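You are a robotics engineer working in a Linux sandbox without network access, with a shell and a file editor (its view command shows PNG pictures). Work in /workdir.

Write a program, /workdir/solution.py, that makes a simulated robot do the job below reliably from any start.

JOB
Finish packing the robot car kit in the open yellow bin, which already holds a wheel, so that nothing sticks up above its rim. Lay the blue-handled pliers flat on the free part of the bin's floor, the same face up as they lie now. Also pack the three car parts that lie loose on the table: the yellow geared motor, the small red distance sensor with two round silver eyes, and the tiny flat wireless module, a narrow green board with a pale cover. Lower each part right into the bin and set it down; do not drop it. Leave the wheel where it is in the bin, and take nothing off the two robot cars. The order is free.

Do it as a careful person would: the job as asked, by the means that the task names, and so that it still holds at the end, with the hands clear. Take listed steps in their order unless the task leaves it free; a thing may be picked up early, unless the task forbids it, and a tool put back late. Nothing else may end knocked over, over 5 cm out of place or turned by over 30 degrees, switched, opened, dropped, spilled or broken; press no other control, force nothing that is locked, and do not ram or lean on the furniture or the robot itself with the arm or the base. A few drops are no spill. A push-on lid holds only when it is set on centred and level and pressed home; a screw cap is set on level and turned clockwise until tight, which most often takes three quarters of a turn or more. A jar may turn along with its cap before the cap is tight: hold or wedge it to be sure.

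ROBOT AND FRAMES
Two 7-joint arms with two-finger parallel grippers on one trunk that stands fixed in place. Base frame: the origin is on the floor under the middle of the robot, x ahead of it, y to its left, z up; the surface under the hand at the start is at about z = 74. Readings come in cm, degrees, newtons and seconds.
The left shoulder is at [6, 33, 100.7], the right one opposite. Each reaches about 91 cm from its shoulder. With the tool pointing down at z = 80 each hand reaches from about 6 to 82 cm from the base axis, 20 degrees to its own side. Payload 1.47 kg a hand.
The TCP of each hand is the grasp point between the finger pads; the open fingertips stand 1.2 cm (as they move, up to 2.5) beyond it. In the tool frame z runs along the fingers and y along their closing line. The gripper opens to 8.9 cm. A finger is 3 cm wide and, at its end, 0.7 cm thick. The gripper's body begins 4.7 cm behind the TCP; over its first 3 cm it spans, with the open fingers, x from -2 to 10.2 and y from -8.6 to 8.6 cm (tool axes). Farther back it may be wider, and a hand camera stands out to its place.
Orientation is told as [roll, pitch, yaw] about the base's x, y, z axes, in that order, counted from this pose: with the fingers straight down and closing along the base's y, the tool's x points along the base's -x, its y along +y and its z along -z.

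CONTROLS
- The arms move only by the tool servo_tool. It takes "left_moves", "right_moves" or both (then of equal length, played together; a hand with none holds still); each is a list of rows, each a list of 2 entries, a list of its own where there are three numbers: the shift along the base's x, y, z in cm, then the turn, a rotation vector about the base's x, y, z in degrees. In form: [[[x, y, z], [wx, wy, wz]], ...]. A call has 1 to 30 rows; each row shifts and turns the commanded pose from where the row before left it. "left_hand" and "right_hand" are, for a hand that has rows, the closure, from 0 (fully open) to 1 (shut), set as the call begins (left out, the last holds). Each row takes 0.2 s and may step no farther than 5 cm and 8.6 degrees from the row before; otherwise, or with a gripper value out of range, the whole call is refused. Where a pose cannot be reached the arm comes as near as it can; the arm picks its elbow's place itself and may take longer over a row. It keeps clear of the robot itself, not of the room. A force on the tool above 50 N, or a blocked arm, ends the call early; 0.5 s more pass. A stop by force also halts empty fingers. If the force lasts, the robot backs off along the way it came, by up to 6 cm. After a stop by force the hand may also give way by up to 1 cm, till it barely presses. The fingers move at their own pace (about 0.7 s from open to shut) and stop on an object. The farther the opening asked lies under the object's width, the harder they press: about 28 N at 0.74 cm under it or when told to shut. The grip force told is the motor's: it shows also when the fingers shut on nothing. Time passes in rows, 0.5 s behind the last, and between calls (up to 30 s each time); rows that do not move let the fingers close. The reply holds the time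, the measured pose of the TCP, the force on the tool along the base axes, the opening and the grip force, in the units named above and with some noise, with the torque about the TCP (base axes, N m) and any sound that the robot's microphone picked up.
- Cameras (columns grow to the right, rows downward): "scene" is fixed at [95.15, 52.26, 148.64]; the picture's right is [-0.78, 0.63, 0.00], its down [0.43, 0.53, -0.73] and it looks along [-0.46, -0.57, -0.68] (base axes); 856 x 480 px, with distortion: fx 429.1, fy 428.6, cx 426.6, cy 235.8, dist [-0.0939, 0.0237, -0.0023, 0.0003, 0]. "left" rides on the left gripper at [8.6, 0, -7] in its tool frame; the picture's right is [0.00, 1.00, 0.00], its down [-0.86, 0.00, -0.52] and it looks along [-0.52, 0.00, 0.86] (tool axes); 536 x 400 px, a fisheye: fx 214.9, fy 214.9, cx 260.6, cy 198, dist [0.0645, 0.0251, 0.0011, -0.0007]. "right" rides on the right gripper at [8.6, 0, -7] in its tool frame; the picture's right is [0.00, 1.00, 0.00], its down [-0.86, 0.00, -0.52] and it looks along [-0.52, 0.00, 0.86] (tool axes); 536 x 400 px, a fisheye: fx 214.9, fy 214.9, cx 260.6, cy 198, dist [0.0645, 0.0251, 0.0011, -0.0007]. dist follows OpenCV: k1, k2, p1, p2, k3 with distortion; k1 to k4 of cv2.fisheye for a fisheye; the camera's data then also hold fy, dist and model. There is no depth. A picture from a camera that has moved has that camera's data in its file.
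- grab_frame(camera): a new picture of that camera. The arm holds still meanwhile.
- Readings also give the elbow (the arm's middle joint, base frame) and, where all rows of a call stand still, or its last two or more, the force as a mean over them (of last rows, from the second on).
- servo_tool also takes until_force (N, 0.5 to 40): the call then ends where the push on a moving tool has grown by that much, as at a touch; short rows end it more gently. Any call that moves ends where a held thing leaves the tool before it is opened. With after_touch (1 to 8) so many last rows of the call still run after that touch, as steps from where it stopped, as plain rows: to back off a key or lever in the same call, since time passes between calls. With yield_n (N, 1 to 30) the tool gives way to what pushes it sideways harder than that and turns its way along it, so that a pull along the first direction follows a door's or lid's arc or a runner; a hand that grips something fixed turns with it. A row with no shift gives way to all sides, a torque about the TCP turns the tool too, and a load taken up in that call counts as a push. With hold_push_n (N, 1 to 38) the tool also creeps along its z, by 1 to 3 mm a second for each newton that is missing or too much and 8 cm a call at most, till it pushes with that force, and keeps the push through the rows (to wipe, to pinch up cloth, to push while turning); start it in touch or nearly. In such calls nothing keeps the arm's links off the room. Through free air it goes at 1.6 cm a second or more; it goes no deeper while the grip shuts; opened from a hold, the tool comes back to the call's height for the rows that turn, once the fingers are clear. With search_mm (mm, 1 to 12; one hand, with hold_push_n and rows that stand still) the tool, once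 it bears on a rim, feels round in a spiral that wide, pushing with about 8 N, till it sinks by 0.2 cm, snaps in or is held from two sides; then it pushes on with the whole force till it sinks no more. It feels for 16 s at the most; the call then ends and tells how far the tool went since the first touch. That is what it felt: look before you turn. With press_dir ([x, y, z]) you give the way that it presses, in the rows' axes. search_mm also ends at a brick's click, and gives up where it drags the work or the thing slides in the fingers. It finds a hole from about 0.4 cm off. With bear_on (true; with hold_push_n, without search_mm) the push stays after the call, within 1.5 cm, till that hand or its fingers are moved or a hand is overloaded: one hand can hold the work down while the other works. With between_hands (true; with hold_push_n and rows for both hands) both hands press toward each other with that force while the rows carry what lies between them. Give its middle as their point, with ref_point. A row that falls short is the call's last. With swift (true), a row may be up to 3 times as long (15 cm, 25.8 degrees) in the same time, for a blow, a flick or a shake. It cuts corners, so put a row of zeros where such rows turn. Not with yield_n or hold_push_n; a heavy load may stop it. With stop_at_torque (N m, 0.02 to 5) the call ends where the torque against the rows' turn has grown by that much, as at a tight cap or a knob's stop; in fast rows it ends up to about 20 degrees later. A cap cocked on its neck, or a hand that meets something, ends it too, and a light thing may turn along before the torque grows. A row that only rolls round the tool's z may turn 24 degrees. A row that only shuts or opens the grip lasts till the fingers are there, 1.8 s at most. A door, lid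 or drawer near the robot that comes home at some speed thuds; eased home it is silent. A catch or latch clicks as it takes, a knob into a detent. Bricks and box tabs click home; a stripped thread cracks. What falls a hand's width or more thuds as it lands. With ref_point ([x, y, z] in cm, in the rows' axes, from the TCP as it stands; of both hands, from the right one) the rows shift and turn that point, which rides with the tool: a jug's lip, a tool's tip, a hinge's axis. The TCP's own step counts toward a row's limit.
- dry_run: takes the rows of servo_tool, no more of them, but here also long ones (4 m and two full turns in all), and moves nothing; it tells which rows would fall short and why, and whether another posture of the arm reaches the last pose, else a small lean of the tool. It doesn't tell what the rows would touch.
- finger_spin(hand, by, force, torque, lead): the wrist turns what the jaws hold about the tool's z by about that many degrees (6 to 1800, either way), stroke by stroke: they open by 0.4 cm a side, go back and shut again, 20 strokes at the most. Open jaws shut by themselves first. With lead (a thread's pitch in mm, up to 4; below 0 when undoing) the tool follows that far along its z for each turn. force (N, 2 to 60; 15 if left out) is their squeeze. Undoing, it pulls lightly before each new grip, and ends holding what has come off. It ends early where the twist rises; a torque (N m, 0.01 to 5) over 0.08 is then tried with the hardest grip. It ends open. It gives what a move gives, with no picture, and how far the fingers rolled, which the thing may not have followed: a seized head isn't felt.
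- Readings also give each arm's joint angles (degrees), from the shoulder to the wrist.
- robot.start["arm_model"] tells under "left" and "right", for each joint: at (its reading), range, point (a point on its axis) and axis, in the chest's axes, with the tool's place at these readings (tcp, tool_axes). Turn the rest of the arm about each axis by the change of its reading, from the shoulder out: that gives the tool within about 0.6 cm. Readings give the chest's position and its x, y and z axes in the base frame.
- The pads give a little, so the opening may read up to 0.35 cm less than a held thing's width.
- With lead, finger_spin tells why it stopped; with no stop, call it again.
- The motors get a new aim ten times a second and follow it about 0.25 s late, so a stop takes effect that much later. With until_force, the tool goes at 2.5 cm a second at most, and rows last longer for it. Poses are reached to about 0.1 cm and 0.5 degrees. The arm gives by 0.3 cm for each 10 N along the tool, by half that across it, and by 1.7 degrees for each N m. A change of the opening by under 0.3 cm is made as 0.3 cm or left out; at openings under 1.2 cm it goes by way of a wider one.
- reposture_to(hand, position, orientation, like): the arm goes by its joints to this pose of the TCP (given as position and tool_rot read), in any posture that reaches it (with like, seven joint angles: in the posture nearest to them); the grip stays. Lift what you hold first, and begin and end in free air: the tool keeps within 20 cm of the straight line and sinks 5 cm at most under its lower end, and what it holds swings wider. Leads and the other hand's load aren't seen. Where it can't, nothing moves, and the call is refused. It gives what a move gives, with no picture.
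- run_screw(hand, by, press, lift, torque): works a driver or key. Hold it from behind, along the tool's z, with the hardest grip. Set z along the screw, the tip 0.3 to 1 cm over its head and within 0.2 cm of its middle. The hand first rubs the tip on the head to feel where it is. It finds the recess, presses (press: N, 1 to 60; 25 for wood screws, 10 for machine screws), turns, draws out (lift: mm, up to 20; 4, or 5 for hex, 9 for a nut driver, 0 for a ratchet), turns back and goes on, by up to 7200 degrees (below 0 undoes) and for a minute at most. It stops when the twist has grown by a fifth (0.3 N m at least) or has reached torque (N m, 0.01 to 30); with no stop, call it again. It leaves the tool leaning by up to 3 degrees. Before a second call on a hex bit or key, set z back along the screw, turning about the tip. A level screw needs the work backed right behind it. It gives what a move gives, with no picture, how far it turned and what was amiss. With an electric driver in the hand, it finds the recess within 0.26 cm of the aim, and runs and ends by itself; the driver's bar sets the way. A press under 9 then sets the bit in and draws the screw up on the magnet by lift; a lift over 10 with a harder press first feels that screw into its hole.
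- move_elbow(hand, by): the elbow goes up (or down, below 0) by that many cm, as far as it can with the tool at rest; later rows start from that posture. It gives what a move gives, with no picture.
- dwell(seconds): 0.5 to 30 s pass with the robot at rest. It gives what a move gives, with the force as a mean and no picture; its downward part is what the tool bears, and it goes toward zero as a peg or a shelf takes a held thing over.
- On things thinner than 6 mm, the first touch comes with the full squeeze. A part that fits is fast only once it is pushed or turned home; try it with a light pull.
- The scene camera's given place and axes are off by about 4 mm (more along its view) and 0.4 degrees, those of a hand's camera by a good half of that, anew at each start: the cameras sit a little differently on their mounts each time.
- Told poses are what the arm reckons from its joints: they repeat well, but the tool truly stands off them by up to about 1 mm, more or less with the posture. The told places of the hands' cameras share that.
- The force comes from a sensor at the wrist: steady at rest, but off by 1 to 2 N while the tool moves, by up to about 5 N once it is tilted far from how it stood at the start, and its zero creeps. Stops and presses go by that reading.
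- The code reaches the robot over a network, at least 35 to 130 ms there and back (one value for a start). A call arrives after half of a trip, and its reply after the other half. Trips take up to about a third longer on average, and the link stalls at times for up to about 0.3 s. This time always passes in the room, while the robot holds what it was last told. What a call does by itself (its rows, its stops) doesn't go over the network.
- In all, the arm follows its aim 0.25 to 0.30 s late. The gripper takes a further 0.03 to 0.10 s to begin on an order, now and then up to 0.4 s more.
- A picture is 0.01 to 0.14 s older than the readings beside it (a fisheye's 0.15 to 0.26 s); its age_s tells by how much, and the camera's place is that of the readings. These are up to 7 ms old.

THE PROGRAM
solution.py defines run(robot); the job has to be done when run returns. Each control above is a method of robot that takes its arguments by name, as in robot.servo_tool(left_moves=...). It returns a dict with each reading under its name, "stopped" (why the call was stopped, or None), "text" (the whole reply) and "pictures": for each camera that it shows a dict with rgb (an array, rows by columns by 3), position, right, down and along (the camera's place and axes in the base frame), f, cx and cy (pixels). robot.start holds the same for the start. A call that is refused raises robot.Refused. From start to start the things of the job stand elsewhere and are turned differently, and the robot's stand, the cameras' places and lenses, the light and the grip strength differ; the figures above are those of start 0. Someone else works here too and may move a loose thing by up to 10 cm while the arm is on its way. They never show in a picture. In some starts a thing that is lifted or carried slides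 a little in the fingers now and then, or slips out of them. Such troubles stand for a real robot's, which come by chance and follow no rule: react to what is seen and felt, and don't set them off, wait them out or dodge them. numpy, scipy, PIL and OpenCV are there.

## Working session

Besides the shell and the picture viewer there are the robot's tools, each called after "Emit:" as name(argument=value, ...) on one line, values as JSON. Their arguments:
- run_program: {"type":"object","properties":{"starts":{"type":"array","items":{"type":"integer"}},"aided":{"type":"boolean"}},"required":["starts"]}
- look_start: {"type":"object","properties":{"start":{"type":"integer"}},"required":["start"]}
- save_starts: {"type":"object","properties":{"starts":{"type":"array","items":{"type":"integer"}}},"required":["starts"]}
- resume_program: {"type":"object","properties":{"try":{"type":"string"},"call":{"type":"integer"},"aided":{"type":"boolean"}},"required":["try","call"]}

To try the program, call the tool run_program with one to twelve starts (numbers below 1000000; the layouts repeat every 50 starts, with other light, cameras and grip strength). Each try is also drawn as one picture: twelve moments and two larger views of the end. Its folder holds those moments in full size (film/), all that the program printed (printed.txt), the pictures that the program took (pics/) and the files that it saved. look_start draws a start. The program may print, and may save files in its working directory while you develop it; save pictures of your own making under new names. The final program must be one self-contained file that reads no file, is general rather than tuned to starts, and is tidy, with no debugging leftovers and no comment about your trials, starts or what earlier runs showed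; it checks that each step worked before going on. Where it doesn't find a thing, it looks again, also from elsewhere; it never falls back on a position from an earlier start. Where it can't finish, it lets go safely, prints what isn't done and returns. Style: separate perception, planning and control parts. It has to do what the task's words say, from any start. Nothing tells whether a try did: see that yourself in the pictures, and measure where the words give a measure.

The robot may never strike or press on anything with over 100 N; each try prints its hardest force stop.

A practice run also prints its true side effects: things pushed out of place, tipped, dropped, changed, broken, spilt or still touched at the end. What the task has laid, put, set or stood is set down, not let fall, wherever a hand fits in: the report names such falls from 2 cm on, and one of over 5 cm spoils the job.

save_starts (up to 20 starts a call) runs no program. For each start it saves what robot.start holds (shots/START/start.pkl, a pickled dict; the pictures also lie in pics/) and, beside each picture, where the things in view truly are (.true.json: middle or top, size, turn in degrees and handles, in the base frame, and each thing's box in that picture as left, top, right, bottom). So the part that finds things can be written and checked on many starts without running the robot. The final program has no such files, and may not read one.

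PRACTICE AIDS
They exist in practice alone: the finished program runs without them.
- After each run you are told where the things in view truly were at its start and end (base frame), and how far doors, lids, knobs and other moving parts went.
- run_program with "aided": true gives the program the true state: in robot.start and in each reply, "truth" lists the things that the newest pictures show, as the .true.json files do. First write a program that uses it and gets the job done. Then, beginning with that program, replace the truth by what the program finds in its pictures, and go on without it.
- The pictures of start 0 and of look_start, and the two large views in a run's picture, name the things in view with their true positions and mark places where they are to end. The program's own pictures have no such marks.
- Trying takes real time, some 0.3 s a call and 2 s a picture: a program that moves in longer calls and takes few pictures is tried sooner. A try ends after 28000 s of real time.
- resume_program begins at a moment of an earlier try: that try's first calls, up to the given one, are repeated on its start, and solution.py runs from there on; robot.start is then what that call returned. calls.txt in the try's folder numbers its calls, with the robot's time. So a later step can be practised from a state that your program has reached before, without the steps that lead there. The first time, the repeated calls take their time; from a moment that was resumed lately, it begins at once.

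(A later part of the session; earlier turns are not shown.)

```bash
cd /workdir; cat src/g_plan.py
```

```text
# ======================================================================================================
# Planning
# ======================================================================================================

SAFE_Z = TABLE_Z + 26.0
STAND_OFF = 7.0
TIP_GAP = 0.1
LAST_DESCENT = 0.6
RELEASE_PLAY = 0.6
ARM_RADIUS = 6.0
REGRASP_COST = 2.0
LEVELS = (FLOOR_HEIGHT, 1.1, 2.2, 3.1)
CRADLE_ROLL = 22.0
LEEWAY = 2.6


def lowest(pose, points):
    return pose.apply(points)[:, 2].min()


def at_height(pose, points, height):
    """The pose raised or lowered so that the lowest of the points is at that height."""
    return pose.shifted(UP * (height - lowest(pose, points)))


def blend(start, end, spacing, extra_yaw=0.0):
    """Poses from start (left out) to end along a straight line, with the tool's angles changing evenly."""
    first = tool_angles(start.axes)
    change = wrap(tool_angles(end.axes) - first) + [extra_yaw, 0, 0]
    count = int(np.ceil(max(np.linalg.norm(end.position - start.position) / spacing, np.abs(change).sum() / 8.0, 1)))
    return [Pose(start.position + share * (end.position - start.position), tool_axes(*(first + share * change)))
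            for share in np.arange(1, count + 1) / count]


def through(poses, spacing=3.0):
    return [pose for start, end in zip(poses, poses[1:]) if not alike(start, end, 0.05, 0.3) for pose in blend(start, end, spacing)]


def clearance(obstacles, poses, points):
    return float(obstacles(np.array([pose.apply(points) for pose in poses])).min())


def reaches(kinematics, obstacles, pose):
    """Whether the arm gets to the pose with its forearm clear of everything."""
    joints = kinematics.solve(pose)
    if joints is None:
        return False
    links = polyline(kinematics.forward(joints)[1][3:], 4.0)
    return links[:, 2].min() > TABLE_Z + ARM_RADIUS + 1 and obstacles(links).min() > ARM_RADIUS


def way_up(kinematics, obstacles, pose, points, height):
    """A pose at that height which a straight, clear line from the given pose leads to, or None."""
    top = at_height(pose, points, max(height, lowest(pose, points)))
    home = bearing(kinematics.shoulder - pose.position)
    back = -pose.axes[:, 2] * (top.position[2] - pose.position[2]) / max(-pose.axes[2, 2], 0.3) * [1, 1, 0]
    shifts = [0 * back, 0.5 * back, back] + [pull * heading(home + side) for pull in (2.5, 5, 10, 16, 24) for side in (0, 40, -40)]
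    rooms = {}
    for share, enough in ((1.0, 1.5), (0.6, 0.7)):
        needed = min(share * clearance(obstacles, [pose], points) - 0.3, enough)
        for number, end in enumerate(map(top.shifted, shifts)):
            if number not in rooms:
                rooms[number] = clearance(obstacles, blend(pose, end, 1.5), points)
            if rooms[number] > needed:
                if reaches(kinematics, obstacles, end):
                    return end
                rooms[number] = -np.inf
    return None


def viewpoint(kinematics, mount, place, tilts, height=SAFE_Z):
    """A pose with the hand that high and its camera over the place, or as near to it as the arm reaches."""
    outward = bearing(place - kinematics.shoulder)
    for pull, tilt in itertools.product((0, 3, 6, 9, 12, -4, -8), tilts):
        axes = tool_axes(outward + 180, tilt)
        pose = at_height(Pose(place - pull * heading(outward) - axes @ mount.position, axes), hand_points(FULL_OPENING), height)
        if kinematics.solve(pose.shifted(heading(outward))) is not None and kinematics.solve(pose) is not None:
            return pose
    return None


@dataclass
class Load:
    """A thing in the fingers: its pose in the tool frame, and its own axis that pointed up as it lay."""
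    kind: Kind
    site: Site
    held: Pose
    width: float
    up: np.ndarray

    @property
    def points(self):
        return np.vstack([hand_points(round(self.width, 1)), self.held.apply(self.kind.points(0.9))])

    def sighting(self, tool):
        return Sighting(self.kind, tool @ self.held, 1.0)

    def free_side_rise(self, tool):
        return np.degrees(np.arcsin((tool.axes @ self.held.axes @ self.site.free_side)[2]))

    def cradled(self, tool, rise=CRADLE_ROLL):
        """The tool rolled so that gravity draws the pliers shut."""
        if self.site.free_side is None:
            return tool
        length = np.cross(tool.axes @ self.held.axes @ self.site.free_side, UP)
        roll = length / np.linalg.norm(length) * (rise - self.free_side_rise(tool))
        return Pose(tool.position, Rotation.from_rotvec(roll, degrees=True).as_matrix() @ tool.axes)


@dataclass
class Grasp:
    """A way to pinch a thing: at which site, from which side and how the tool is turned there."""
    kind: Kind
    site: Site
    flip: int
    skew: float
    tilt: float
    lean: float
    play: float

    @property
    def opening(self):
        skew = np.radians(abs(self.skew))
        return min(self.site.width / np.cos(skew) + 3.0 * np.tan(skew) + 2 * self.play, FULL_OPENING)

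    def tool_pose(self, thing):
        """Fingertips just above the surface, with the low part of the pads about the site."""
        corners = thing.apply(self.kind.points(20.0))
        axes = tool_axes(bearing(thing.axes @ self.site.across) + 90 * self.flip + self.skew, self.tilt, self.lean)
        tip = tip_reach(self.site.width)
        pad = lattice(steps(-1.5, 1.5, 0.25), [0], steps(tip - 3, tip, 0.1)) @ axes.T
        middle = pad[pad[:, 2] - pad[:, 2].min() < np.ptp(corners[:, 2]) - 0.2].mean(0)
        tips = lattice([-1.5, 1.5], np.array([-1, 1]) * (self.opening / 2 + 0.7), [tip])
        return at_height(Pose(thing.apply(self.site.point) - middle, axes), tips, corners[:, 2].min() + TIP_GAP)

    def load(self, thing):
        """How the thing sits in the fingers once the pads have squared it up."""
        local = self.tool_pose(thing).inverse() @ thing
        point, across = local.apply(self.site.point), local.axes @ self.site.across
        if self.kind is not PLIERS:
            axes = Rotation.align_vectors([[0, np.sign(across[1]), 0]], [across])[0].as_matrix() @ local.axes
            local = Pose(point - axes @ self.site.point, axes)
        up = np.eye(3)[np.argmax(np.abs(thing.axes[2]))]
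        return Load(self.kind, self.site, local.shifted([0, -point[1], 0]), self.site.width, up * np.sign(thing.axes[2] @ up))

    def approach(self, thing):
        """The tool's poses from the stand-off down to the grasp."""
        pose = self.tool_pose(thing)
        low = pose.shifted(UP * LAST_DESCENT)
        return [low.shifted(-pose.axes[:, 2] * back) for back in (STAND_OFF, 4.5, 2.5, 1.0, 0.0)] + [pose]

    def same_way(self, other):
        return self.site is other.site and self.flip == other.flip and abs(self.tilt - other.tilt) < 15

    def awkwardness(self):
        return (self.site.cost + (self.tilt / 25) ** 2 * 0.5 + abs(self.skew) / 20 + abs(self.lean) / 30
                + 0.6 * (1.0 - self.play) * (self.kind is not PLIERS))


def grasp_choices(kind, thing):
    for site in kind.sites:
        if abs((thing.axes @ site.across)[2]) > 0.4:
            continue
        lengthwise = site.width > 3
        skews = (0,) if kind is PLIERS else (0, -12, 12) if lengthwise else (0, -15, 15, -30, 30)
        leans = (0,) if kind is MODULE or lengthwise else (0, -10, 10, -20, 20)
        plays = (0.55,) if kind is PLIERS else (1.0, 0.5)
        for values in itertools.product((1, -1), skews, (0, -10, 10, -20, 20, -30, 30, 40, 48, 55, 61), leans, plays):
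            if not (values[1] and values[3]):
                yield Grasp(kind, site, *values)


def grasp_room(grasp, thing, obstacles):
    """The clearances of the hand's points on its way down to the grasp."""
    poses = grasp.approach(thing)
    if lowest(poses[-1], BODY_POINTS) < TABLE_Z + 0.8:
        return np.zeros(1)
    return obstacles(np.array([pose.apply(hand_points(round(grasp.opening, 1))) for pose in poses]))


def crowding(room, leeway):
    """The cost of passing close to things or, with leeway, of brushing them."""
    brushing = 0.08 * np.maximum(0, leeway + 0.5 - room).sum()
    return 2.4 * max(0.0, 1.2 - room.min()) ** 2 + 0.25 * max(0.0, 3.0 - room.min()) + brushing


class FloorPlan:
    """Finds where in the bin, and with the hand turned how, a held thing can be set down from above."""
    CELL = 0.25
    LOW = np.array([-24.0, -28.0, 0.0])
    HIGH = np.array([24.0, 28.0, 14.0])

    def __init__(self, scene, kind, slack=0.0):
        self.kind, self.slack = kind, slack
        axes = [steps(low, high, self.CELL) for low, high in zip(self.LOW, self.HIGH)]
        places = lattice(axes[0], axes[1], [0]).reshape(len(axes[0]), -1, 3)
        fixed, packed = scene.prisms(places, kind)
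        values = np.minimum(prism_distances(fixed, axes[2]), 1.6 * prism_distances(packed, axes[2]))
        self.values, self.strides = values.ravel(), np.array(values.strides) // values.itemsize
        self.mirror = np.array([1.0 if scene.wheel[0] >= 0 else -1.0, 1.0])
        self.last = all(other is kind or other in scene.packed for other in KINDS)
        self.shuffle = np.random.default_rng(0).permutation
        self.hand_spots = {}
        self.spots = lattice(steps(-6, 6, 0.25), steps(-10, 9, 0.25), [0])

    def cells(self, points):
        return np.round((points - self.LOW) / self.CELL).astype(int)

    def narrow(self, points, spots, room):
        """Those of the spots where points about the TCP stay clear, and by how much."""
        cells = self.shuffle(self.cells(points[points[:, 2] < self.HIGH[2]]) @ self.strides)
        shifts = np.round(spots / self.CELL).astype(int) @ self.strides
        for group in np.split(cells, [12, 48, 160]):
            if len(group) and len(spots):
                room = np.minimum(room, self.values[shifts[:, None] + group].min(1))
                clear = room > 0.3 - 0.2 * self.slack
                spots, shifts, room = spots[clear], shifts[clear], room[clear]
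        return spots, room

    def room_for_hand(self, opening, tilt, lean, level):
        """For each yaw that fits at all: its rotation, the spots and the clearance at each."""
        key = (opening, tilt, lean, level)
        if key not in self.hand_spots:
            hand = hand_points(opening)
            points = at_height(Pose(np.zeros(3), tool_axes(0, tilt, lean)), hand, level).apply(hand)
            fits = [(rotation, *self.narrow(points @ rotation.T, self.spots, np.inf))
                    for rotation in map(turn, range(0, 360, 10))]
            self.hand_spots[key] = [fit for fit in fits if len(fit[1])]
        return self.hand_spots[key]

    def hindrance(self, points, spots):
        """For each spot, how much a thing with these points about it is in the way of those still to come."""
        if self.last:
            return 0.0
        points, spots = points[:, :2] * self.mirror, spots[:, :2] * self.mirror
        middle = (points.min(0) + points.max(0)) / 2
        if self.kind is PLIERS:
            return 0.7 * np.maximum(0, spots[:, 0] + points[points[:, 1] < middle[1], 0].max() - self.kind.slot[0])
        return np.abs(spots + middle - self.kind.slot) @ [0.3, 0.5]

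    def options(self, load, level):
        """Tool poses at touch-down in the bin's frame with their costs, cheapest first."""
        thing, corners = load.held.apply(self.kind.points(0.9)), load.held.apply(self.kind.points(20.0))
        opening = round(min(load.width + RELEASE_PLAY, FULL_OPENING), 1)
        points, up = np.vstack([thing, hand_points(opening)]), load.held.axes @ load.up
        underside = corners - np.outer(corners @ up - (corners @ up).min(), up)
        found = []
        for tilt, lean in itertools.product(range(-20, 41, 5), range(-25, 26, 5)):
            pose = at_height(Pose(np.zeros(3), tool_axes(0, tilt, lean)), points, level)
            fall = pose.apply(underside)[:, 2].max() - level
            if fall > 1.5 + 0.3 * self.slack or (pose.axes @ up)[2] < np.cos(np.radians(22 + 4 * self.slack)):
                continue
            if load.site.free_side and load.free_side_rise(pose) < 8.0 - 2.0 * self.slack:
                continue
            for rotation, spots, room in self.room_for_hand(opening, tilt, lean, level):
                turned = Pose(np.zeros(3), rotation) @ pose
                spots, room = self.narrow(turned.apply(thing), spots, room)
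                if len(spots):
                    costs = (5.0 * np.maximum(0, 0.85 - room) ** 2 + 0.25 * np.maximum(0, 1.5 - room) + 0.4 * fall ** 2
                             + self.hindrance(turned.apply(corners), spots))
                    found.append((float(costs.min()), turned.shifted(spots[np.argmin(costs)])))
        return sorted(found, key=lambda item: item[0])


def over_bin(pose, points):
    return at_height(pose, points, TABLE_Z + RIM_HEIGHT + 2.5)


def first_reachable(kinematics, obstacles, bin_pose, options, points):
    for cost, pose in options[:40]:
        if all(reaches(kinematics, obstacles, step) for step in (bin_pose @ pose, over_bin(bin_pose @ pose, points))):
            return cost, pose
    return np.inf, None


@dataclass
class Plan:
    """Which hand takes a thing and how; without a target in the bin it first brings it out into the open."""
    hand: str
    grasp: Grasp
    entry: Pose
    target: Pose
    level: float
    leeway: float
    cost: float
    strain: float


def clear_grasps(kind, thing, obstacles, shunned, leeway):
    """Grasps that leave the hand room, with their costs, cheapest first."""
    queue = [(grasp.awkwardness() + 1.5 * sum(map(grasp.same_way, shunned)), number, False, grasp)
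             for number, grasp in enumerate(grasp_choices(kind, thing))]
    heapq.heapify(queue)
    while queue:
        cost, number, checked, grasp = heapq.heappop(queue)
        if checked:
            yield cost, grasp
            continue
        room = grasp_room(grasp, thing, obstacles)
        if room.min() > 0.25:
            heapq.heappush(queue, (cost + crowding(room, leeway), number, True, grasp))


def plain_set_down(floor, thing):
    """The level in the bin (its floor, if there is room) and the cost of setting down from a plain grasp."""
    grasps = [grasp for grasp in grasp_choices(floor.kind, thing)
              if grasp.awkwardness() < 0.1 and grasp.tilt >= 0]
    for level in LEVELS:
        costs = [cost for grasp in grasps for cost, _ in floor.options(grasp.load(thing), level)[:1]]
        if costs:
            return level, min(costs)
    return FLOOR_HEIGHT, 5.0


def plan_pick(scene, sighting, arms, last_hand, shunned, leeway):
    """The cheapest clear and reachable grasp, counting what it leaves for setting the thing down."""
    kind, thing = sighting.kind, sighting.pose
    obstacles, floor = scene.obstacle_field(kind, leeway), FloorPlan(scene, kind)
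    level, plain_cost = plain_set_down(floor, thing)
    best, options = None, {}
    for cost, grasp in clear_grasps(kind, thing, obstacles, shunned, leeway):
        if best is not None and (cost + plain_cost - 0.9 >= best.cost or len(options) >= 60):
            break
        key = (id(grasp.site), grasp.flip, grasp.tilt, grasp.lean)
        if key in options:
            continue
        poses, load = grasp.approach(thing), grasp.load(thing)
        for hand, kinematics in arms.items():
            outward = heading(bearing(thing.position - kinematics.shoulder))
            if not all(reaches(kinematics, obstacles, pose) for pose in (poses[-1].shifted(outward), poses[0])):
                continue
            entry = way_up(kinematics, obstacles, poses[0], hand_points(round(grasp.opening, 1)), SAFE_Z)
            lifted = lift_off(obstacles, load, poses[-1])
            if entry is None or way_up(kinematics, obstacles, lifted, load.points, SAFE_Z) is None:
                continue
            if key not in options:
                options[key] = floor.options(load, level)
            place_cost, target = first_reachable(kinematics, obstacles, scene.bin_pose, options[key], load.points)
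            if place_cost > plain_cost + REGRASP_COST:
                place_cost, target = plain_cost + REGRASP_COST, None
            stretch = np.linalg.norm((thing.position - kinematics.shoulder)[:2])
            total = cost + place_cost + 0.005 * stretch + 0.05 * (hand != last_hand)
            if best is None or total < best.cost:
                best = Plan(hand, grasp, entry, target, level, leeway, total, cost)
    return best


def plan_set_down(scene, kinematics, load, tool, level, shunned):
    """The best tool pose at touch-down in the bin's frame, rather one that turns the tool little, or None."""
    axes = (scene.bin_pose.inverse() @ tool).axes
    options = [(cost + angle_between(pose.axes, axes) / 200 + sum(alike(pose, other, 2.0, 40.0) for other in shunned), pose)
               for cost, pose in FloorPlan(scene, load.kind, 1.0).options(load, level)]
    options.sort(key=lambda item: item[0])
    return first_reachable(kinematics, scene.obstacle_field(), scene.bin_pose, options, load.points)[1]


def lift_off(obstacles, load, tool):
    """Where to lift a load first: straight up or, where there is more room that way, back along the fingers."""
    ends = [tool.shifted(5.0 * (1 - share) * UP - share * STAND_OFF * tool.axes[:, 2]) for share in (0.0, 0.5, 1.0)]
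    return min(ends, key=lambda end: sum(np.maximum(0, 1.5 - obstacles(pose.apply(load.points))).sum() for pose in blend(tool, end, 1.0)))


def crossings(load, start, end):
    """Ways between two poses at one height: direct, or turning the upright tool at the end or at the start."""
    def upright(place, pose):
        tool = load.cradled(Pose(place.position, tool_axes(tool_angles(pose.axes)[0])))
        return at_height(tool, load.points, lowest(place, load.points))

    legs = [(load.cradled(start), load.cradled(end)), (start, load.cradled(end)),
            (upright(end, start), upright(end, end)), (upright(start, start), upright(start, end))]
    for first, last in legs:
        short = wrap(tool_angles(last.axes)[0] - tool_angles(first.axes)[0])
        for extra_yaw in (0.0, -360.0 * np.sign(short)):
            yield through([start, first]) + blend(first, last, 3.0, extra_yaw) + through([last, end])


def plan_carry(scene, kinematics, load, tool, joints, goal):
    """Closely spaced poses on the lowest clear way to the goal, or None."""
    obstacles, points = scene.obstacle_field(), load.points
    least = max(lowest(goal, points), min(lowest(tool, points), SAFE_Z))
    for height in steps(least, max(least, SAFE_Z), 3.0):
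        start, end = (way_up(kinematics, obstacles, pose, points, height) for pose in (tool, goal))
        if start is None or end is None:
            continue
        for crossing in crossings(load, start, end):
            poses = through([tool, start]) + crossing + through([end, goal])
            if clearance(obstacles, crossing, points) > 1.5 and kinematics.tracks(joints, poses):
                return poses
    return None


def open_place(scene, kinematics, load, tool):
    """A pose near by that sets the held thing down in the open, with the tool turned as it is."""
    obstacles, clutter, points = scene.obstacle_field(), scene.clutter, load.points
    tool = load.cradled(tool, 10.0)
    thing = (tool @ load.held).position
    margin = ndimage.distance_transform_edt(clutter.table) * clutter.CELL
    room = np.minimum(obstacles.values[:, :, 12:].min(2) / 1.6, np.minimum(obstacles.values.min(2), margin))[::3, ::3].ravel()
    places = lattice(clutter.axes[0][::3], clutter.axes[1][::3], [thing[2]])
    stretch = np.linalg.norm((places - kinematics.shoulder)[:, :2], axis=1)
    costs = (np.maximum(0, 6.5 - room) ** 2 + 0.1 * np.linalg.norm(places - thing, axis=1)
             + 0.5 * np.maximum(0, stretch - 66) + 0.5 * np.maximum(0, 40 - stretch))
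    for index in np.argsort(costs)[:300]:
        pose = at_height(tool.shifted(places[index] - thing), points, TABLE_Z)
        if room[index] > 3 and clearance(obstacles, [pose], points) > 1.5 and reaches(kinematics, obstacles, pose):
            return pose
    return None
```

```bash
cd /workdir; cat src/h_control.py; cat dev/hooks.py
```

```text
# ======================================================================================================
# Control
# ======================================================================================================

class Setback(Exception):
    """A step did not work out and has to be tried afresh."""


class Link:
    """The robot and its newest readings."""

    def __init__(self, robot):
        self.robot = robot
        self.readings = robot.start

    def call(self, control, **arguments):
        try:
            self.readings = getattr(self.robot, control)(**arguments)
        except self.robot.Refused as refusal:
            raise Setback(f"{control} was refused: {refusal}") from refusal
        return self.readings["stopped"]


class Arm:
    """One arm with its gripper, its camera and what it holds."""
    STILL = [[0.0, 0.0, 0.0], [0.0, 0.0, 0.0]]

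    def __init__(self, link, name):
        self.link, self.name = link, name
        self.kinematics = Kinematics(link.robot.start, name)
        self.camera = Camera(link.robot.start["pictures"][name], self.pose)
        self.side = np.sign(self.kinematics.shoulder[1])
        self.load = None

    def reading(self, key):
        return np.array(self.link.readings[f"{self.name}_{key}"], float)

    @property
    def pose(self):
        return Pose(self.reading("position"), tool_axes(*self.reading("tool_rot")[::-1]))

    @property
    def joints(self):
        return np.radians(self.reading("joint angles"))

    @property
    def opening(self):
        return float(np.clip(self.reading("grip_width"), 0.0, FULL_OPENING))

    @property
    def points(self):
        return self.load.points if self.load else hand_points(round(self.opening, 1))

    def call(self, control, **arguments):
        """Use a control and make sure that the load is still there afterwards."""
        stopped = self.link.call(control, **arguments)
        if self.load and stopped:
            self.link.call("dwell", seconds=0.8)
        if self.load and self.opening < 0.25:
            self.load = None
            raise Setback("it slipped out of the fingers")
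        return stopped

    def servo(self, rows, **options):
        for first in range(0, len(rows), 30):
            stopped = self.call("servo_tool", **{f"{self.name}_moves": rows[first:first + 30]}, **options)
            if stopped:
                return stopped
        return None

    def follow(self, poses, **options):
        """Go through closely spaced poses; tells why the move was cut short, if it was."""
        rows = [[(b.position - a.position).tolist(), Rotation.from_matrix(b.axes @ a.axes.T).as_rotvec(degrees=True).tolist()]
                for a, b in zip([self.pose] + poses, poses)]
        return self.servo(rows, **options)

    def travel(self, poses, **options):
        """Go through closely spaced poses and check that the tool got to the last."""
        stopped = self.follow(poses, **options)
        if not stopped and not alike(self.pose, poses[-1], 0.25, 1.2) and alike(self.pose, poses[-1], 3.0, 15.0):
            stopped = self.follow(blend(self.pose, poses[-1], 1.0), **options)
        if stopped or not alike(self.pose, poses[-1], 0.5, 2.5):
            raise Setback(stopped or "the tool did not get to its pose")

    def move(self, pose, spacing=3.5, **options):
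        self.travel(blend(self.pose, pose, spacing), **options)

    def swing(self, pose):
        """Go to a pose high above the table by the joints, ending with the elbow up."""
        joints = self.kinematics.solve(pose)
        if joints is None:
            raise Setback("a pose is out of reach")
        stopped = self.call("reposture_to", hand=self.name, position=pose.position.tolist(),
                            orientation=tool_angles(pose.axes)[::-1].tolist(), like=np.degrees(joints).tolist())
        if stopped:
            raise Setback(stopped)

    def set_opening(self, opening):
        self.servo([self.STILL] * 2, **{f"{self.name}_hand": float(np.clip(1 - opening / FULL_OPENING, 0, 1))})

    def release(self, play):
        """Open the fingers by a little and return where that leaves the thing."""
        sighting, self.load = self.load.sighting(self.pose), None
        self.set_opening(self.opening + play)
        return sighting

    def feel_down(self, depth, force):
        """Creep down until something is touched; tells whether it was."""
        return self.servo([[[0.0, 0.0, -0.08], [0.0, 0.0, 0.0]]] * int(np.ceil(depth / 0.08)), until_force=force) is not None

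    def picture(self):
        self.call("dwell", seconds=0.5)
        return self.link.robot.grab_frame(camera=self.name)["pictures"][self.name], self.pose, self.opening

    def look(self):
        return View(self.camera, *self.picture())

    def parking(self):
        return Pose(np.array([28.0, 45.0 * self.side, SAFE_Z + 10]), tool_axes(120 * self.side))


class Team:
    """Both arms. One at a time works over the table while the other waits at the side."""

    def __init__(self, robot):
        link = Link(robot)
        self.arms = {name: Arm(link, name) for name in ("left", "right")}
        self.active = None
        self.scene = None

    def rise(self, arm):
        """Take the hand up to where it can swing freely."""
        if lowest(arm.pose, arm.points) < SAFE_Z - 0.6:
            top = self.scene and way_up(arm.kinematics, self.scene.obstacle_field(), arm.pose, arm.points, SAFE_Z)
            arm.move(top or at_height(arm.pose, arm.points, SAFE_Z))

    def park(self, arm):
        if not alike(arm.pose, arm.parking(), 2.0):
            self.rise(arm)
            arm.swing(arm.parking())

    def bring(self, arm, pose, opening):
        """Bring an empty hand to a pose high above the table."""
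        for other in self.arms.values():
            if other is not arm:
                self.park(other)
        self.active = arm
        self.rise(arm)
        if abs(arm.opening - opening) > 0.3:
            arm.set_opening(opening)
        arm.swing(pose)

    def picture_from(self, arm, place, tilts):
        """A picture with the camera high above the table, or None where the arm cannot get there."""
        pose = viewpoint(arm.kinematics, arm.camera.mount, np.r_[place[:2], TABLE_Z], tilts)
        if pose is None:
            return None
        try:
            self.bring(arm, pose, FULL_OPENING)
        except Setback:
            return None
        return arm.picture()

    def low_picture_from(self, place):
        """A slanting picture from low over the table, or None where there is no room for that."""
        obstacles, points = self.scene.obstacle_field(), hand_points(FULL_OPENING)
        for arm in sorted(self.arms.values(), key=lambda arm: np.linalg.norm(place - arm.kinematics.shoulder)):
            pose = viewpoint(arm.kinematics, arm.camera.mount, place, (45,), TABLE_Z + 8)
            if pose is None or clearance(obstacles, [pose], points) < 2.5 or not reaches(arm.kinematics, obstacles, pose):
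                continue
            entry = way_up(arm.kinematics, obstacles, pose, points, SAFE_Z)
            if entry is not None:
                self.bring(arm, entry, FULL_OPENING)
                arm.move(pose)
                return arm, arm.picture()
        return None

    def nearest_arm(self, place):
        return min(self.arms.values(), key=lambda arm: np.linalg.norm(place - arm.kinematics.shoulder) - 8 * (arm is self.active))


class Scout:
    """Takes the pictures and keeps the scene up to date."""
    SEEN = 0.48
    SURE = 0.7

    def __init__(self, team):
        self.team = team
        self.matchers = {kind: Matcher(kind) for kind in KINDS}
        self.mistakes = {kind: [] for kind in KINDS}
        self.last_place = {}
        self.scene = None

    def sweep(self, arm):
        """Pictures of this arm's half of the table."""
        for x, y in ((42, 37), (63, 37), (84, 37), (84, 12), (63, 12), (42, 12)):
            picture = self.team.picture_from(arm, [x, y * arm.side], (15, 0, 31) if x < 50 else (31, 40))
            if picture is not None:
                yield picture

    def survey(self):
        """Calibrate the cameras, find the bin and the things, and map the free room."""
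        arms = self.team.arms.values()
        first = {arm: (arm.link.robot.start["pictures"][arm.name], arm.pose, arm.opening) for arm in arms}
        views = []
        for arm in arms:
            pictures = [first[arm], *self.sweep(arm)]
            arm.camera.calibrate([picture for picture, _, _ in pictures])
            views += [View(arm.camera, *picture) for picture in pictures]
        bin_pose = find_bin(views)
        if bin_pose is None:
            raise Setback("the bin is not to be seen")
        self.scene = self.team.scene = Scene(bin_pose, find_wheel(views, bin_pose))
        for kind in KINDS:
            self.spot(kind, views)
        for view in views:
            self.map(view)

    def spot(self, kind, views, near=None):
        """Note the best sighting of a thing on the table in the views and return its score."""
        def allowed(place):
            return (not self.scene.in_bin(place) and (near is None or np.linalg.norm(place - near) < 16)
                    and all(np.linalg.norm(place - wrong) > 3.5 for wrong in self.mistakes[kind]))

        found = self.matchers[kind].search(views, allowed)
        if not found or found[0].score < self.SEEN:
            return 0.0
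        self.scene.loose[kind] = found[0]
        self.last_place[kind] = found[0].pose.position
        return found[0].score

    def map(self, view):
        in_sight = [sighting for kind, sighting in self.scene.loose.items() if self.matchers[kind].scores(view, [sighting.pose])[0][0] > 0.4]
        self.scene.clutter.carve(view, in_sight, self.scene.bin_pose)

    def look_around(self, place):
        """Views from above and about a place, one at a time."""
        arm = self.team.nearest_arm(place)
        axes = turn(bearing(place - arm.kinematics.shoulder))
        for offset in ((0, 0), (6, 9), (6, -9), (-10, 8), (-10, -8), (12, 0)):
            picture = self.team.picture_from(arm, place + axes @ [*offset, 0], (31, 45, 15, 0))
            if picture is not None:
                view = View(arm.camera, *picture)
                self.map(view)
                yield view

    def search(self, kind):
        """Look for a thing, first about the place where it was last and then all over the table."""
        views = []
        if kind in self.last_place:
            views += itertools.islice(self.look_around(self.last_place[kind]), 2)
            if self.spot(kind, views) > self.SURE:
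                return
        for arm in sorted(self.team.arms.values(), key=lambda arm: arm is not self.team.active):
            views += [View(arm.camera, *picture) for picture in self.sweep(arm)]
            if self.spot(kind, views) > self.SURE:
                return
        if kind not in self.scene.loose:
            raise Setback("it is not to be seen")

    def measure_bin(self, view, carried):
        """Measure the bin afresh from a view just above it."""
        pose = refit_bin(view, self.scene.bin_pose, carried)
        if pose is None:
            raise Setback("the bin is not where it was")
        self.scene.bin_pose = pose

    def confirm(self, kind):
        """Look into the bin for a thing just set down."""
        bin_pose = self.scene.bin_pose
        for y in (-4, 4):
            self.team.picture_from(self.team.active, bin_pose.apply([0, y, 36]), (31, 15, 0))


class Packer:
    """Handles one thing at a time: picks it up, carries it and sets it down."""
    TRIES = 6

    def __init__(self, team, scout):
        self.team, self.scout, self.scene = team, scout, scout.scene

    def plan(self, kind, shunned):
        """Plan a pick, looking at the thing's surroundings from more sides while they seem tight."""
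        chains = {name: arm.kinematics for name, arm in self.team.arms.items()}
        views = self.scout.look_around(self.scene.loose[kind].pose.position)
        while True:
            plan = plan_pick(self.scene, self.scene.loose[kind], chains, self.team.active.name, shunned, 0.0)
            if plan is not None and plan.strain < 1.2 and plan.target is not None:
                return plan
            if not list(itertools.islice(views, 3)):
                break
        plan = plan or plan_pick(self.scene, self.scene.loose[kind], chains, self.team.active.name, shunned, LEEWAY)
        if plan is None:
            raise Setback("there is no room for the hand at it")
        return plan

    def close_in(self, arm, plan):
        """Bring the hand to the stand-off and return the thing's pose as seen from there."""
        grasp, kind = plan.grasp, plan.grasp.kind
        expected = self.scene.loose[kind].pose
        self.team.bring(arm, plan.entry, grasp.opening)
        arm.move(grasp.approach(expected)[0])
        view = arm.look()
        del self.scene.loose[kind]
        if not self.scout.spot(kind, [view], expected.position):
            raise Setback("it is no longer there")
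        self.scout.map(view)
        thing = self.scene.loose[kind].pose
        if not alike(thing, expected, 1.5, 15.0):
            raise Setback("it lies otherwise than thought")
        if grasp_room(grasp, thing, self.scene.obstacle_field(kind, plan.leeway)).min() < 0.1 - 0.1 * plan.leeway:
            raise Setback("the hand has no room there")
        return thing

    def pinch(self, arm, grasp, thing):
        """Go down until the fingertips touch the surface, then close on the thing and lift it a little."""
        poses = grasp.approach(thing)
        try:
            arm.move(poses[0])
            arm.move(poses[-2], 0.5, until_force=5.0)
            touched = arm.feel_down(LAST_DESCENT + 1.0, 2.5)
            if not touched or arm.pose.position[2] > poses[-1].position[2] + 0.3:
                raise Setback("the fingertips did not meet the surface where it should be")
            growth = (tip_reach(grasp.site.width) - tip_reach(grasp.opening)) * -poses[-1].axes[2, 2]
            arm.servo([[[0.0, 0.0, 0.1 + max(growth, 0.0)], [0.0, 0.0, 0.0]]])
            arm.set_opening(0.0)
            if abs(arm.opening - grasp.site.width) > 0.55:
                raise Setback(f"the fingers closed to {arm.opening:.1f} cm")
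        except Setback:
            arm.set_opening(max(grasp.opening, arm.opening + RELEASE_PLAY))
            arm.move(poses[-2])
            arm.move(poses[0])
            raise
        load = grasp.load(thing)
        held = arm.pose.inverse() @ poses[-1] @ load.held
        arm.load = replace(load, held=held.shifted([0, -held.apply(grasp.site.point)[1], 0]), width=arm.opening)
        del self.scene.loose[grasp.kind]
        clear = arm.pose.shifted(UP * 0.4)
        arm.travel([clear] + blend(clear, lift_off(self.scene.obstacle_field(), arm.load, clear), 1.5))

    def carry(self, arm, goal):
        poses = plan_carry(self.scene, arm.kinematics, arm.load, arm.pose, arm.joints, goal)
        if poses is not None:
            arm.travel(poses)
            return
        top = way_up(arm.kinematics, self.scene.obstacle_field(), goal, arm.points, SAFE_Z)
        if top is None:
            raise Setback("there is no clear way to carry it")
        self.team.rise(arm)
        arm.swing(top)
        arm.travel(through([arm.pose, arm.load.cradled(top), top, goal]) if arm.load.site.free_side else blend(arm.pose, goal, 3.0))

    def lower(self, arm, pose, depth):
        """Lower the load until it bears on something. If that is not near the pose, take it up again."""
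        start = arm.pose
        touched = (arm.follow(blend(start, pose.shifted(UP * 1.2), 0.5), until_force=5.0)
                   or arm.feel_down(1.2 + depth, 3.0))
        if touched and arm.pose.position[2] < pose.position[2] + 1.3:
            return True
        arm.move(start, 2.0)
        return False

    def stow(self, arm, plan):
        """Carry the load into the bin, set it down and take the hand out."""
        self.carry(arm, over_bin(self.scene.bin_pose @ plan.target, arm.points))
        shunned = []
        for _ in range(3):
            self.scout.measure_bin(arm.look(), arm.load.sighting(arm.pose))
            target = plan_set_down(self.scene, arm.kinematics, arm.load, arm.pose, plan.level, shunned)
            if target is None:
                break
            pose = self.scene.bin_pose @ target
            if not alike(arm.pose, over_bin(pose, arm.points), 3.0, 20.0):
                self.carry(arm, over_bin(pose, arm.points))
            arm.move(over_bin(pose, arm.points))
            if self.lower(arm, pose, plan.level + 0.8):
                sighting = arm.release(RELEASE_PLAY)
                self.scene.packed[sighting.kind] = self.scene.bin_pose.inverse() @ sighting.pose
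                arm.move(over_bin(arm.pose, arm.points), 1.0)
                return
            shunned.append(target)
        raise Setback("it could not be set down in the bin")

    def put_on_table(self, arm, tool):
        """Set the load down at an open place near the given tool pose, where it can be taken anew."""
        pose = open_place(self.scene, arm.kinematics, arm.load, tool)
        if pose is None:
            raise Setback("there is no open place for it")
        self.carry(arm, pose.shifted(UP * 4.0))
        if not self.lower(arm, pose, 1.2):
            raise Setback("it did not come to rest on the table")
        sighting = arm.release(2.0)
        self.scene.loose[sighting.kind] = sighting
        arm.move(arm.pose.shifted(UP * 0.5 - arm.pose.axes[:, 2] * STAND_OFF), 2.0)

    def let_go(self, arm, tool):
        """Get rid of the load without letting it fall: on the open table, else on whatever is below."""
        try:
            self.put_on_table(arm, tool)
        except Setback:
            if arm.load:
                start = arm.pose
                arm.follow(blend(start, at_height(start, arm.points, TABLE_Z - 1.0), 0.3), until_force=3.0)
                arm.release(RELEASE_PLAY)
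                arm.move(start, 2.0)

    def attempt(self, kind, shunned):
        """One go at a thing. It ends in the bin, or at a better place on the table."""
        if kind not in self.scene.loose:
            self.scout.search(kind)
        plan = self.plan(kind, shunned)
        arm = self.team.arms[plan.hand]
        thing = self.close_in(arm, plan)
        tool = plan.grasp.tool_pose(thing)
        try:
            self.pinch(arm, plan.grasp, thing)
            if plan.target is None:
                self.put_on_table(arm, tool)
            else:
                self.stow(arm, plan)
                self.scout.confirm(kind)
        except Setback:
            self.scene.loose.pop(kind, None)
            self.scout.last_place[kind] = arm.pose.position
            if arm.load:
                self.let_go(arm, tool)
            raise

    def pack(self, kind):
        shunned = []
        for _ in range(self.TRIES):
            try:
                self.attempt(kind, shunned)
            except Setback as setback:
                print(f"{kind.name}: {setback}")
                if "not to be seen" in str(setback) or "no room for" in str(setback):
                    return
            if kind in self.scene.packed:
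                return


def run(robot):
    team = Team(robot)
    scout = Scout(team)
    scout.survey()
    packer = Packer(team, scout)
    for kind in KINDS:
        packer.pack(kind)
    team.park(team.active)


# ---------------- DEV HOOKS ----------------
import builtins as _bi, pickle as _pk, time as _tm
np.set_printoptions(precision=2, suppress=True, linewidth=170)
_T = {}
_N = [0]
_L = [None, 0]
_t0 = _tm.process_time()
def _log(*a):
    with open('log.txt', 'a') as f: _bi.print('[%3.0f|%d]' % (_L[0].readings['t'], _L[1]), *a, file=f)
def print(*a): _log('!!', *a)
_call = Link.call
def _lcall(self, control, **k):
    _L[0] = self; _L[1] += 1
    r = _call(self, control, **k)
    if r and 'as much as was asked' not in r: _log('STOP', control, r[:160])
    return r
Link.call = _lcall
def _true(kind):
    t = _T.get(kind.name)
    if t is None: return None
    x, y = t['centre'][:2]
    if kind.name == 'pliers':
        p = np.array([x, y, 0]) + 0.78 * heading(t['yaw'] + 90); x, y = p[:2]
    return Pose(np.array([x, y, t['centre'][2]]), turn(t['yaw'] + {MOTOR: 90, SENSOR: 3, MODULE: -14}.get(kind, 0)))
def _cmp(kind, pose):
    t = _true(kind)
    return '' if t is None else 'err %s %.0f tilt %s/%.0f' % (pose.position - t.position, wrap(bearing(pose.axes[:, 0]) - bearing(t.axes[:, 0])), _T[kind.name]['tilt'], np.degrees(np.arccos(np.clip(pose.axes[2, 2], -1, 1))))
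def _picture(self):
    self.call("dwell", seconds=0.5)
    r = self.link.robot.grab_frame(camera=self.name); _L[1] += 1
    if r.get('truth'): _T.clear()
    for t in r.get('truth') or []:
        if 'centre' in t: _T[t['name']] = t
    p = r['pictures'][self.name]
    ld = self.load and dict(kind=self.load.kind.name, held=(self.load.held.position, self.load.held.axes), site=self.load.site.point)
    sc = _SC[0] and dict(bin=(_SC[0].bin_pose.position, _SC[0].bin_pose.axes), packed={k.name: (v.position, v.axes) for k, v in _SC[0].packed.items()})
    _pk.dump(dict(p, hand=self.name, tool=(self.pose.position, self.pose.axes), w=self.opening, truth=r.get('truth'), stage=_STAGE[-1], load=ld, scene=sc), open('v%03d.pkl' % _N[0], 'wb')); _N[0] += 1
    if self.load: _log('  held #%d w %.2f' % (_N[0] - 1, self.opening), _cmp(self.load.kind, self.pose @ self.load.held))
    return p, self.pose, self.opening
Arm.picture = _picture
_STAGE = ['']
_SC = [None]
def _wrap(cls, name, after=None):
    if not hasattr(cls, name): return
    f = getattr(cls, name)
    def g(self, *a, **k):
        _STAGE.append(name)
        try: r = f(self, *a, **k)
        finally: _STAGE.pop()
        if after:
            m = after(self, r, *a, **k)
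            if m is not None: _log(name, m)
        return r
    setattr(cls, name, g)
def _plan(self, p, *a):
    g = p.grasp
    return '%s %s site %s flip %d skew %d tilt %d lean %d play %.1f strain %.2f cost %.2f lvl %.1f -> %s%s' % (g.kind.name[:6], p.hand, np.array(g.site.point[:2] + (g.site.width,)), g.flip, g.skew, g.tilt, g.lean, g.play, p.strain, p.cost, p.level, 'FETCH' if p.target is None else '%s %s' % (p.target.position[:2], tool_angles(p.target.axes)), ' LEEWAY' if p.leeway else '')
def _binerr(self):
    _SC[0] = self.scene
    b = self.scene.bin_pose; t = _T.get('parts bin')
    return '%s %.1f %s' % (b.position[:2], bearing(b.axes[:, 0]), '' if t is None else 'true %s %s' % (t['centre'][:2], t['yaw']))
def _loose(s, k): return '%.2f %s' % (s.scene.loose[k].score, s.scene.loose[k].pose.position[:2]) if k in s.scene.loose else '-'
def _packed(s, k): return _cmp(k, s.scene.bin_pose @ s.scene.packed[k]) + ' at %s' % s.scene.packed[k].position if k in s.scene.packed else 'not packed'
_wrap(Scout, 'survey', lambda s, r: _binerr(s) + ' wheel %s ' % s.scene.wheel + ' | '.join(k.name[:4] + ' ' + _loose(s, k) for k in KINDS))
_wrap(Packer, 'plan', _plan)
_wrap(Scout, 'search', lambda s, r, k: _loose(s, k))
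_wrap(Packer, 'close_in', lambda s, r, arm, p: '#%d %.2f %s' % (_N[0] - 1, s.scene.loose[p.grasp.kind].score, _cmp(p.grasp.kind, r)))
_wrap(Packer, 'pinch', lambda s, r, arm, *a: 'w %.2f held %s' % (arm.opening, arm.load.held.position))
_wrap(Packer, 'carry', lambda s, r, arm, *a: 'w %.2f q %s elbow z %.0f' % (arm.opening, arm.reading('joint angles').round(), arm.reading('elbow')[2]))
_wrap(Scout, 'measure_bin', lambda s, r, *a: _binerr(s))
_wrap(Packer, 'lower', lambda s, r, arm, pose, *a, **k: '%s early %.2f at %s %s F %s w %.2f' % (r, _Z[0] - pose.position[2], (s.scene.bin_pose.inverse() @ pose).position, tool_angles(pose.axes).round(), arm.reading('force'), arm.opening))
_wrap(Packer, 'stow')
_wrap(Scout, 'confirm', lambda s, r, k: '#%d %s %s bin %s' % (_N[0] - 1, r, _packed(s, k), _binerr(s)))
_wrap(Packer, 'put_on_table', lambda *a: '')
_wrap(Packer, 'let_go', lambda *a: '')

import gzip as _gz
_init = Setback.__init__
def _sinit(self, *a):
    _init(self, *a)
    if _SC[0] is not None:
        s = _SC[0]; P = lambda p: (p.position, p.axes)
        arms = _TEAM[0].arms
        d = dict(bin=P(s.bin_pose), wheel=s.wheel, solid=np.packbits(s.clutter.solid), table=s.clutter.table, loose={k.name: P(v.pose) for k, v in s.loose.items()},
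                 packed={k.name: P(v) for k, v in s.packed.items()}, readings={k: v for k, v in _L[0].readings.items() if k != 'pictures'},
                 start={k: v for k, v in _L[0].robot.start.items() if k != 'pictures'},
                 loads={n: (a.load.kind.name, a.load.kind.sites.index(a.load.site), P(a.load.held), a.load.width, a.load.up) for n, a in arms.items() if a.load})
        _pk.dump(d, _gz.open('scene%03d.gz' % _L[1], 'wb'))
    _log('  setback', str(self)[:60], 'in', _STAGE[-1])
Setback.__init__ = _sinit
_TEAM = [None]
_wrap(Team, '__init__', lambda s, *a: _TEAM.__setitem__(0, s))

_Z = [0]
_servo = Arm.servo
def _sv(self, rows, **o):
    r = _servo(self, rows, **o)
    if 'until_force' in o: _Z[0] = self.pose.position[2]
    return r
Arm.servo = _sv
```

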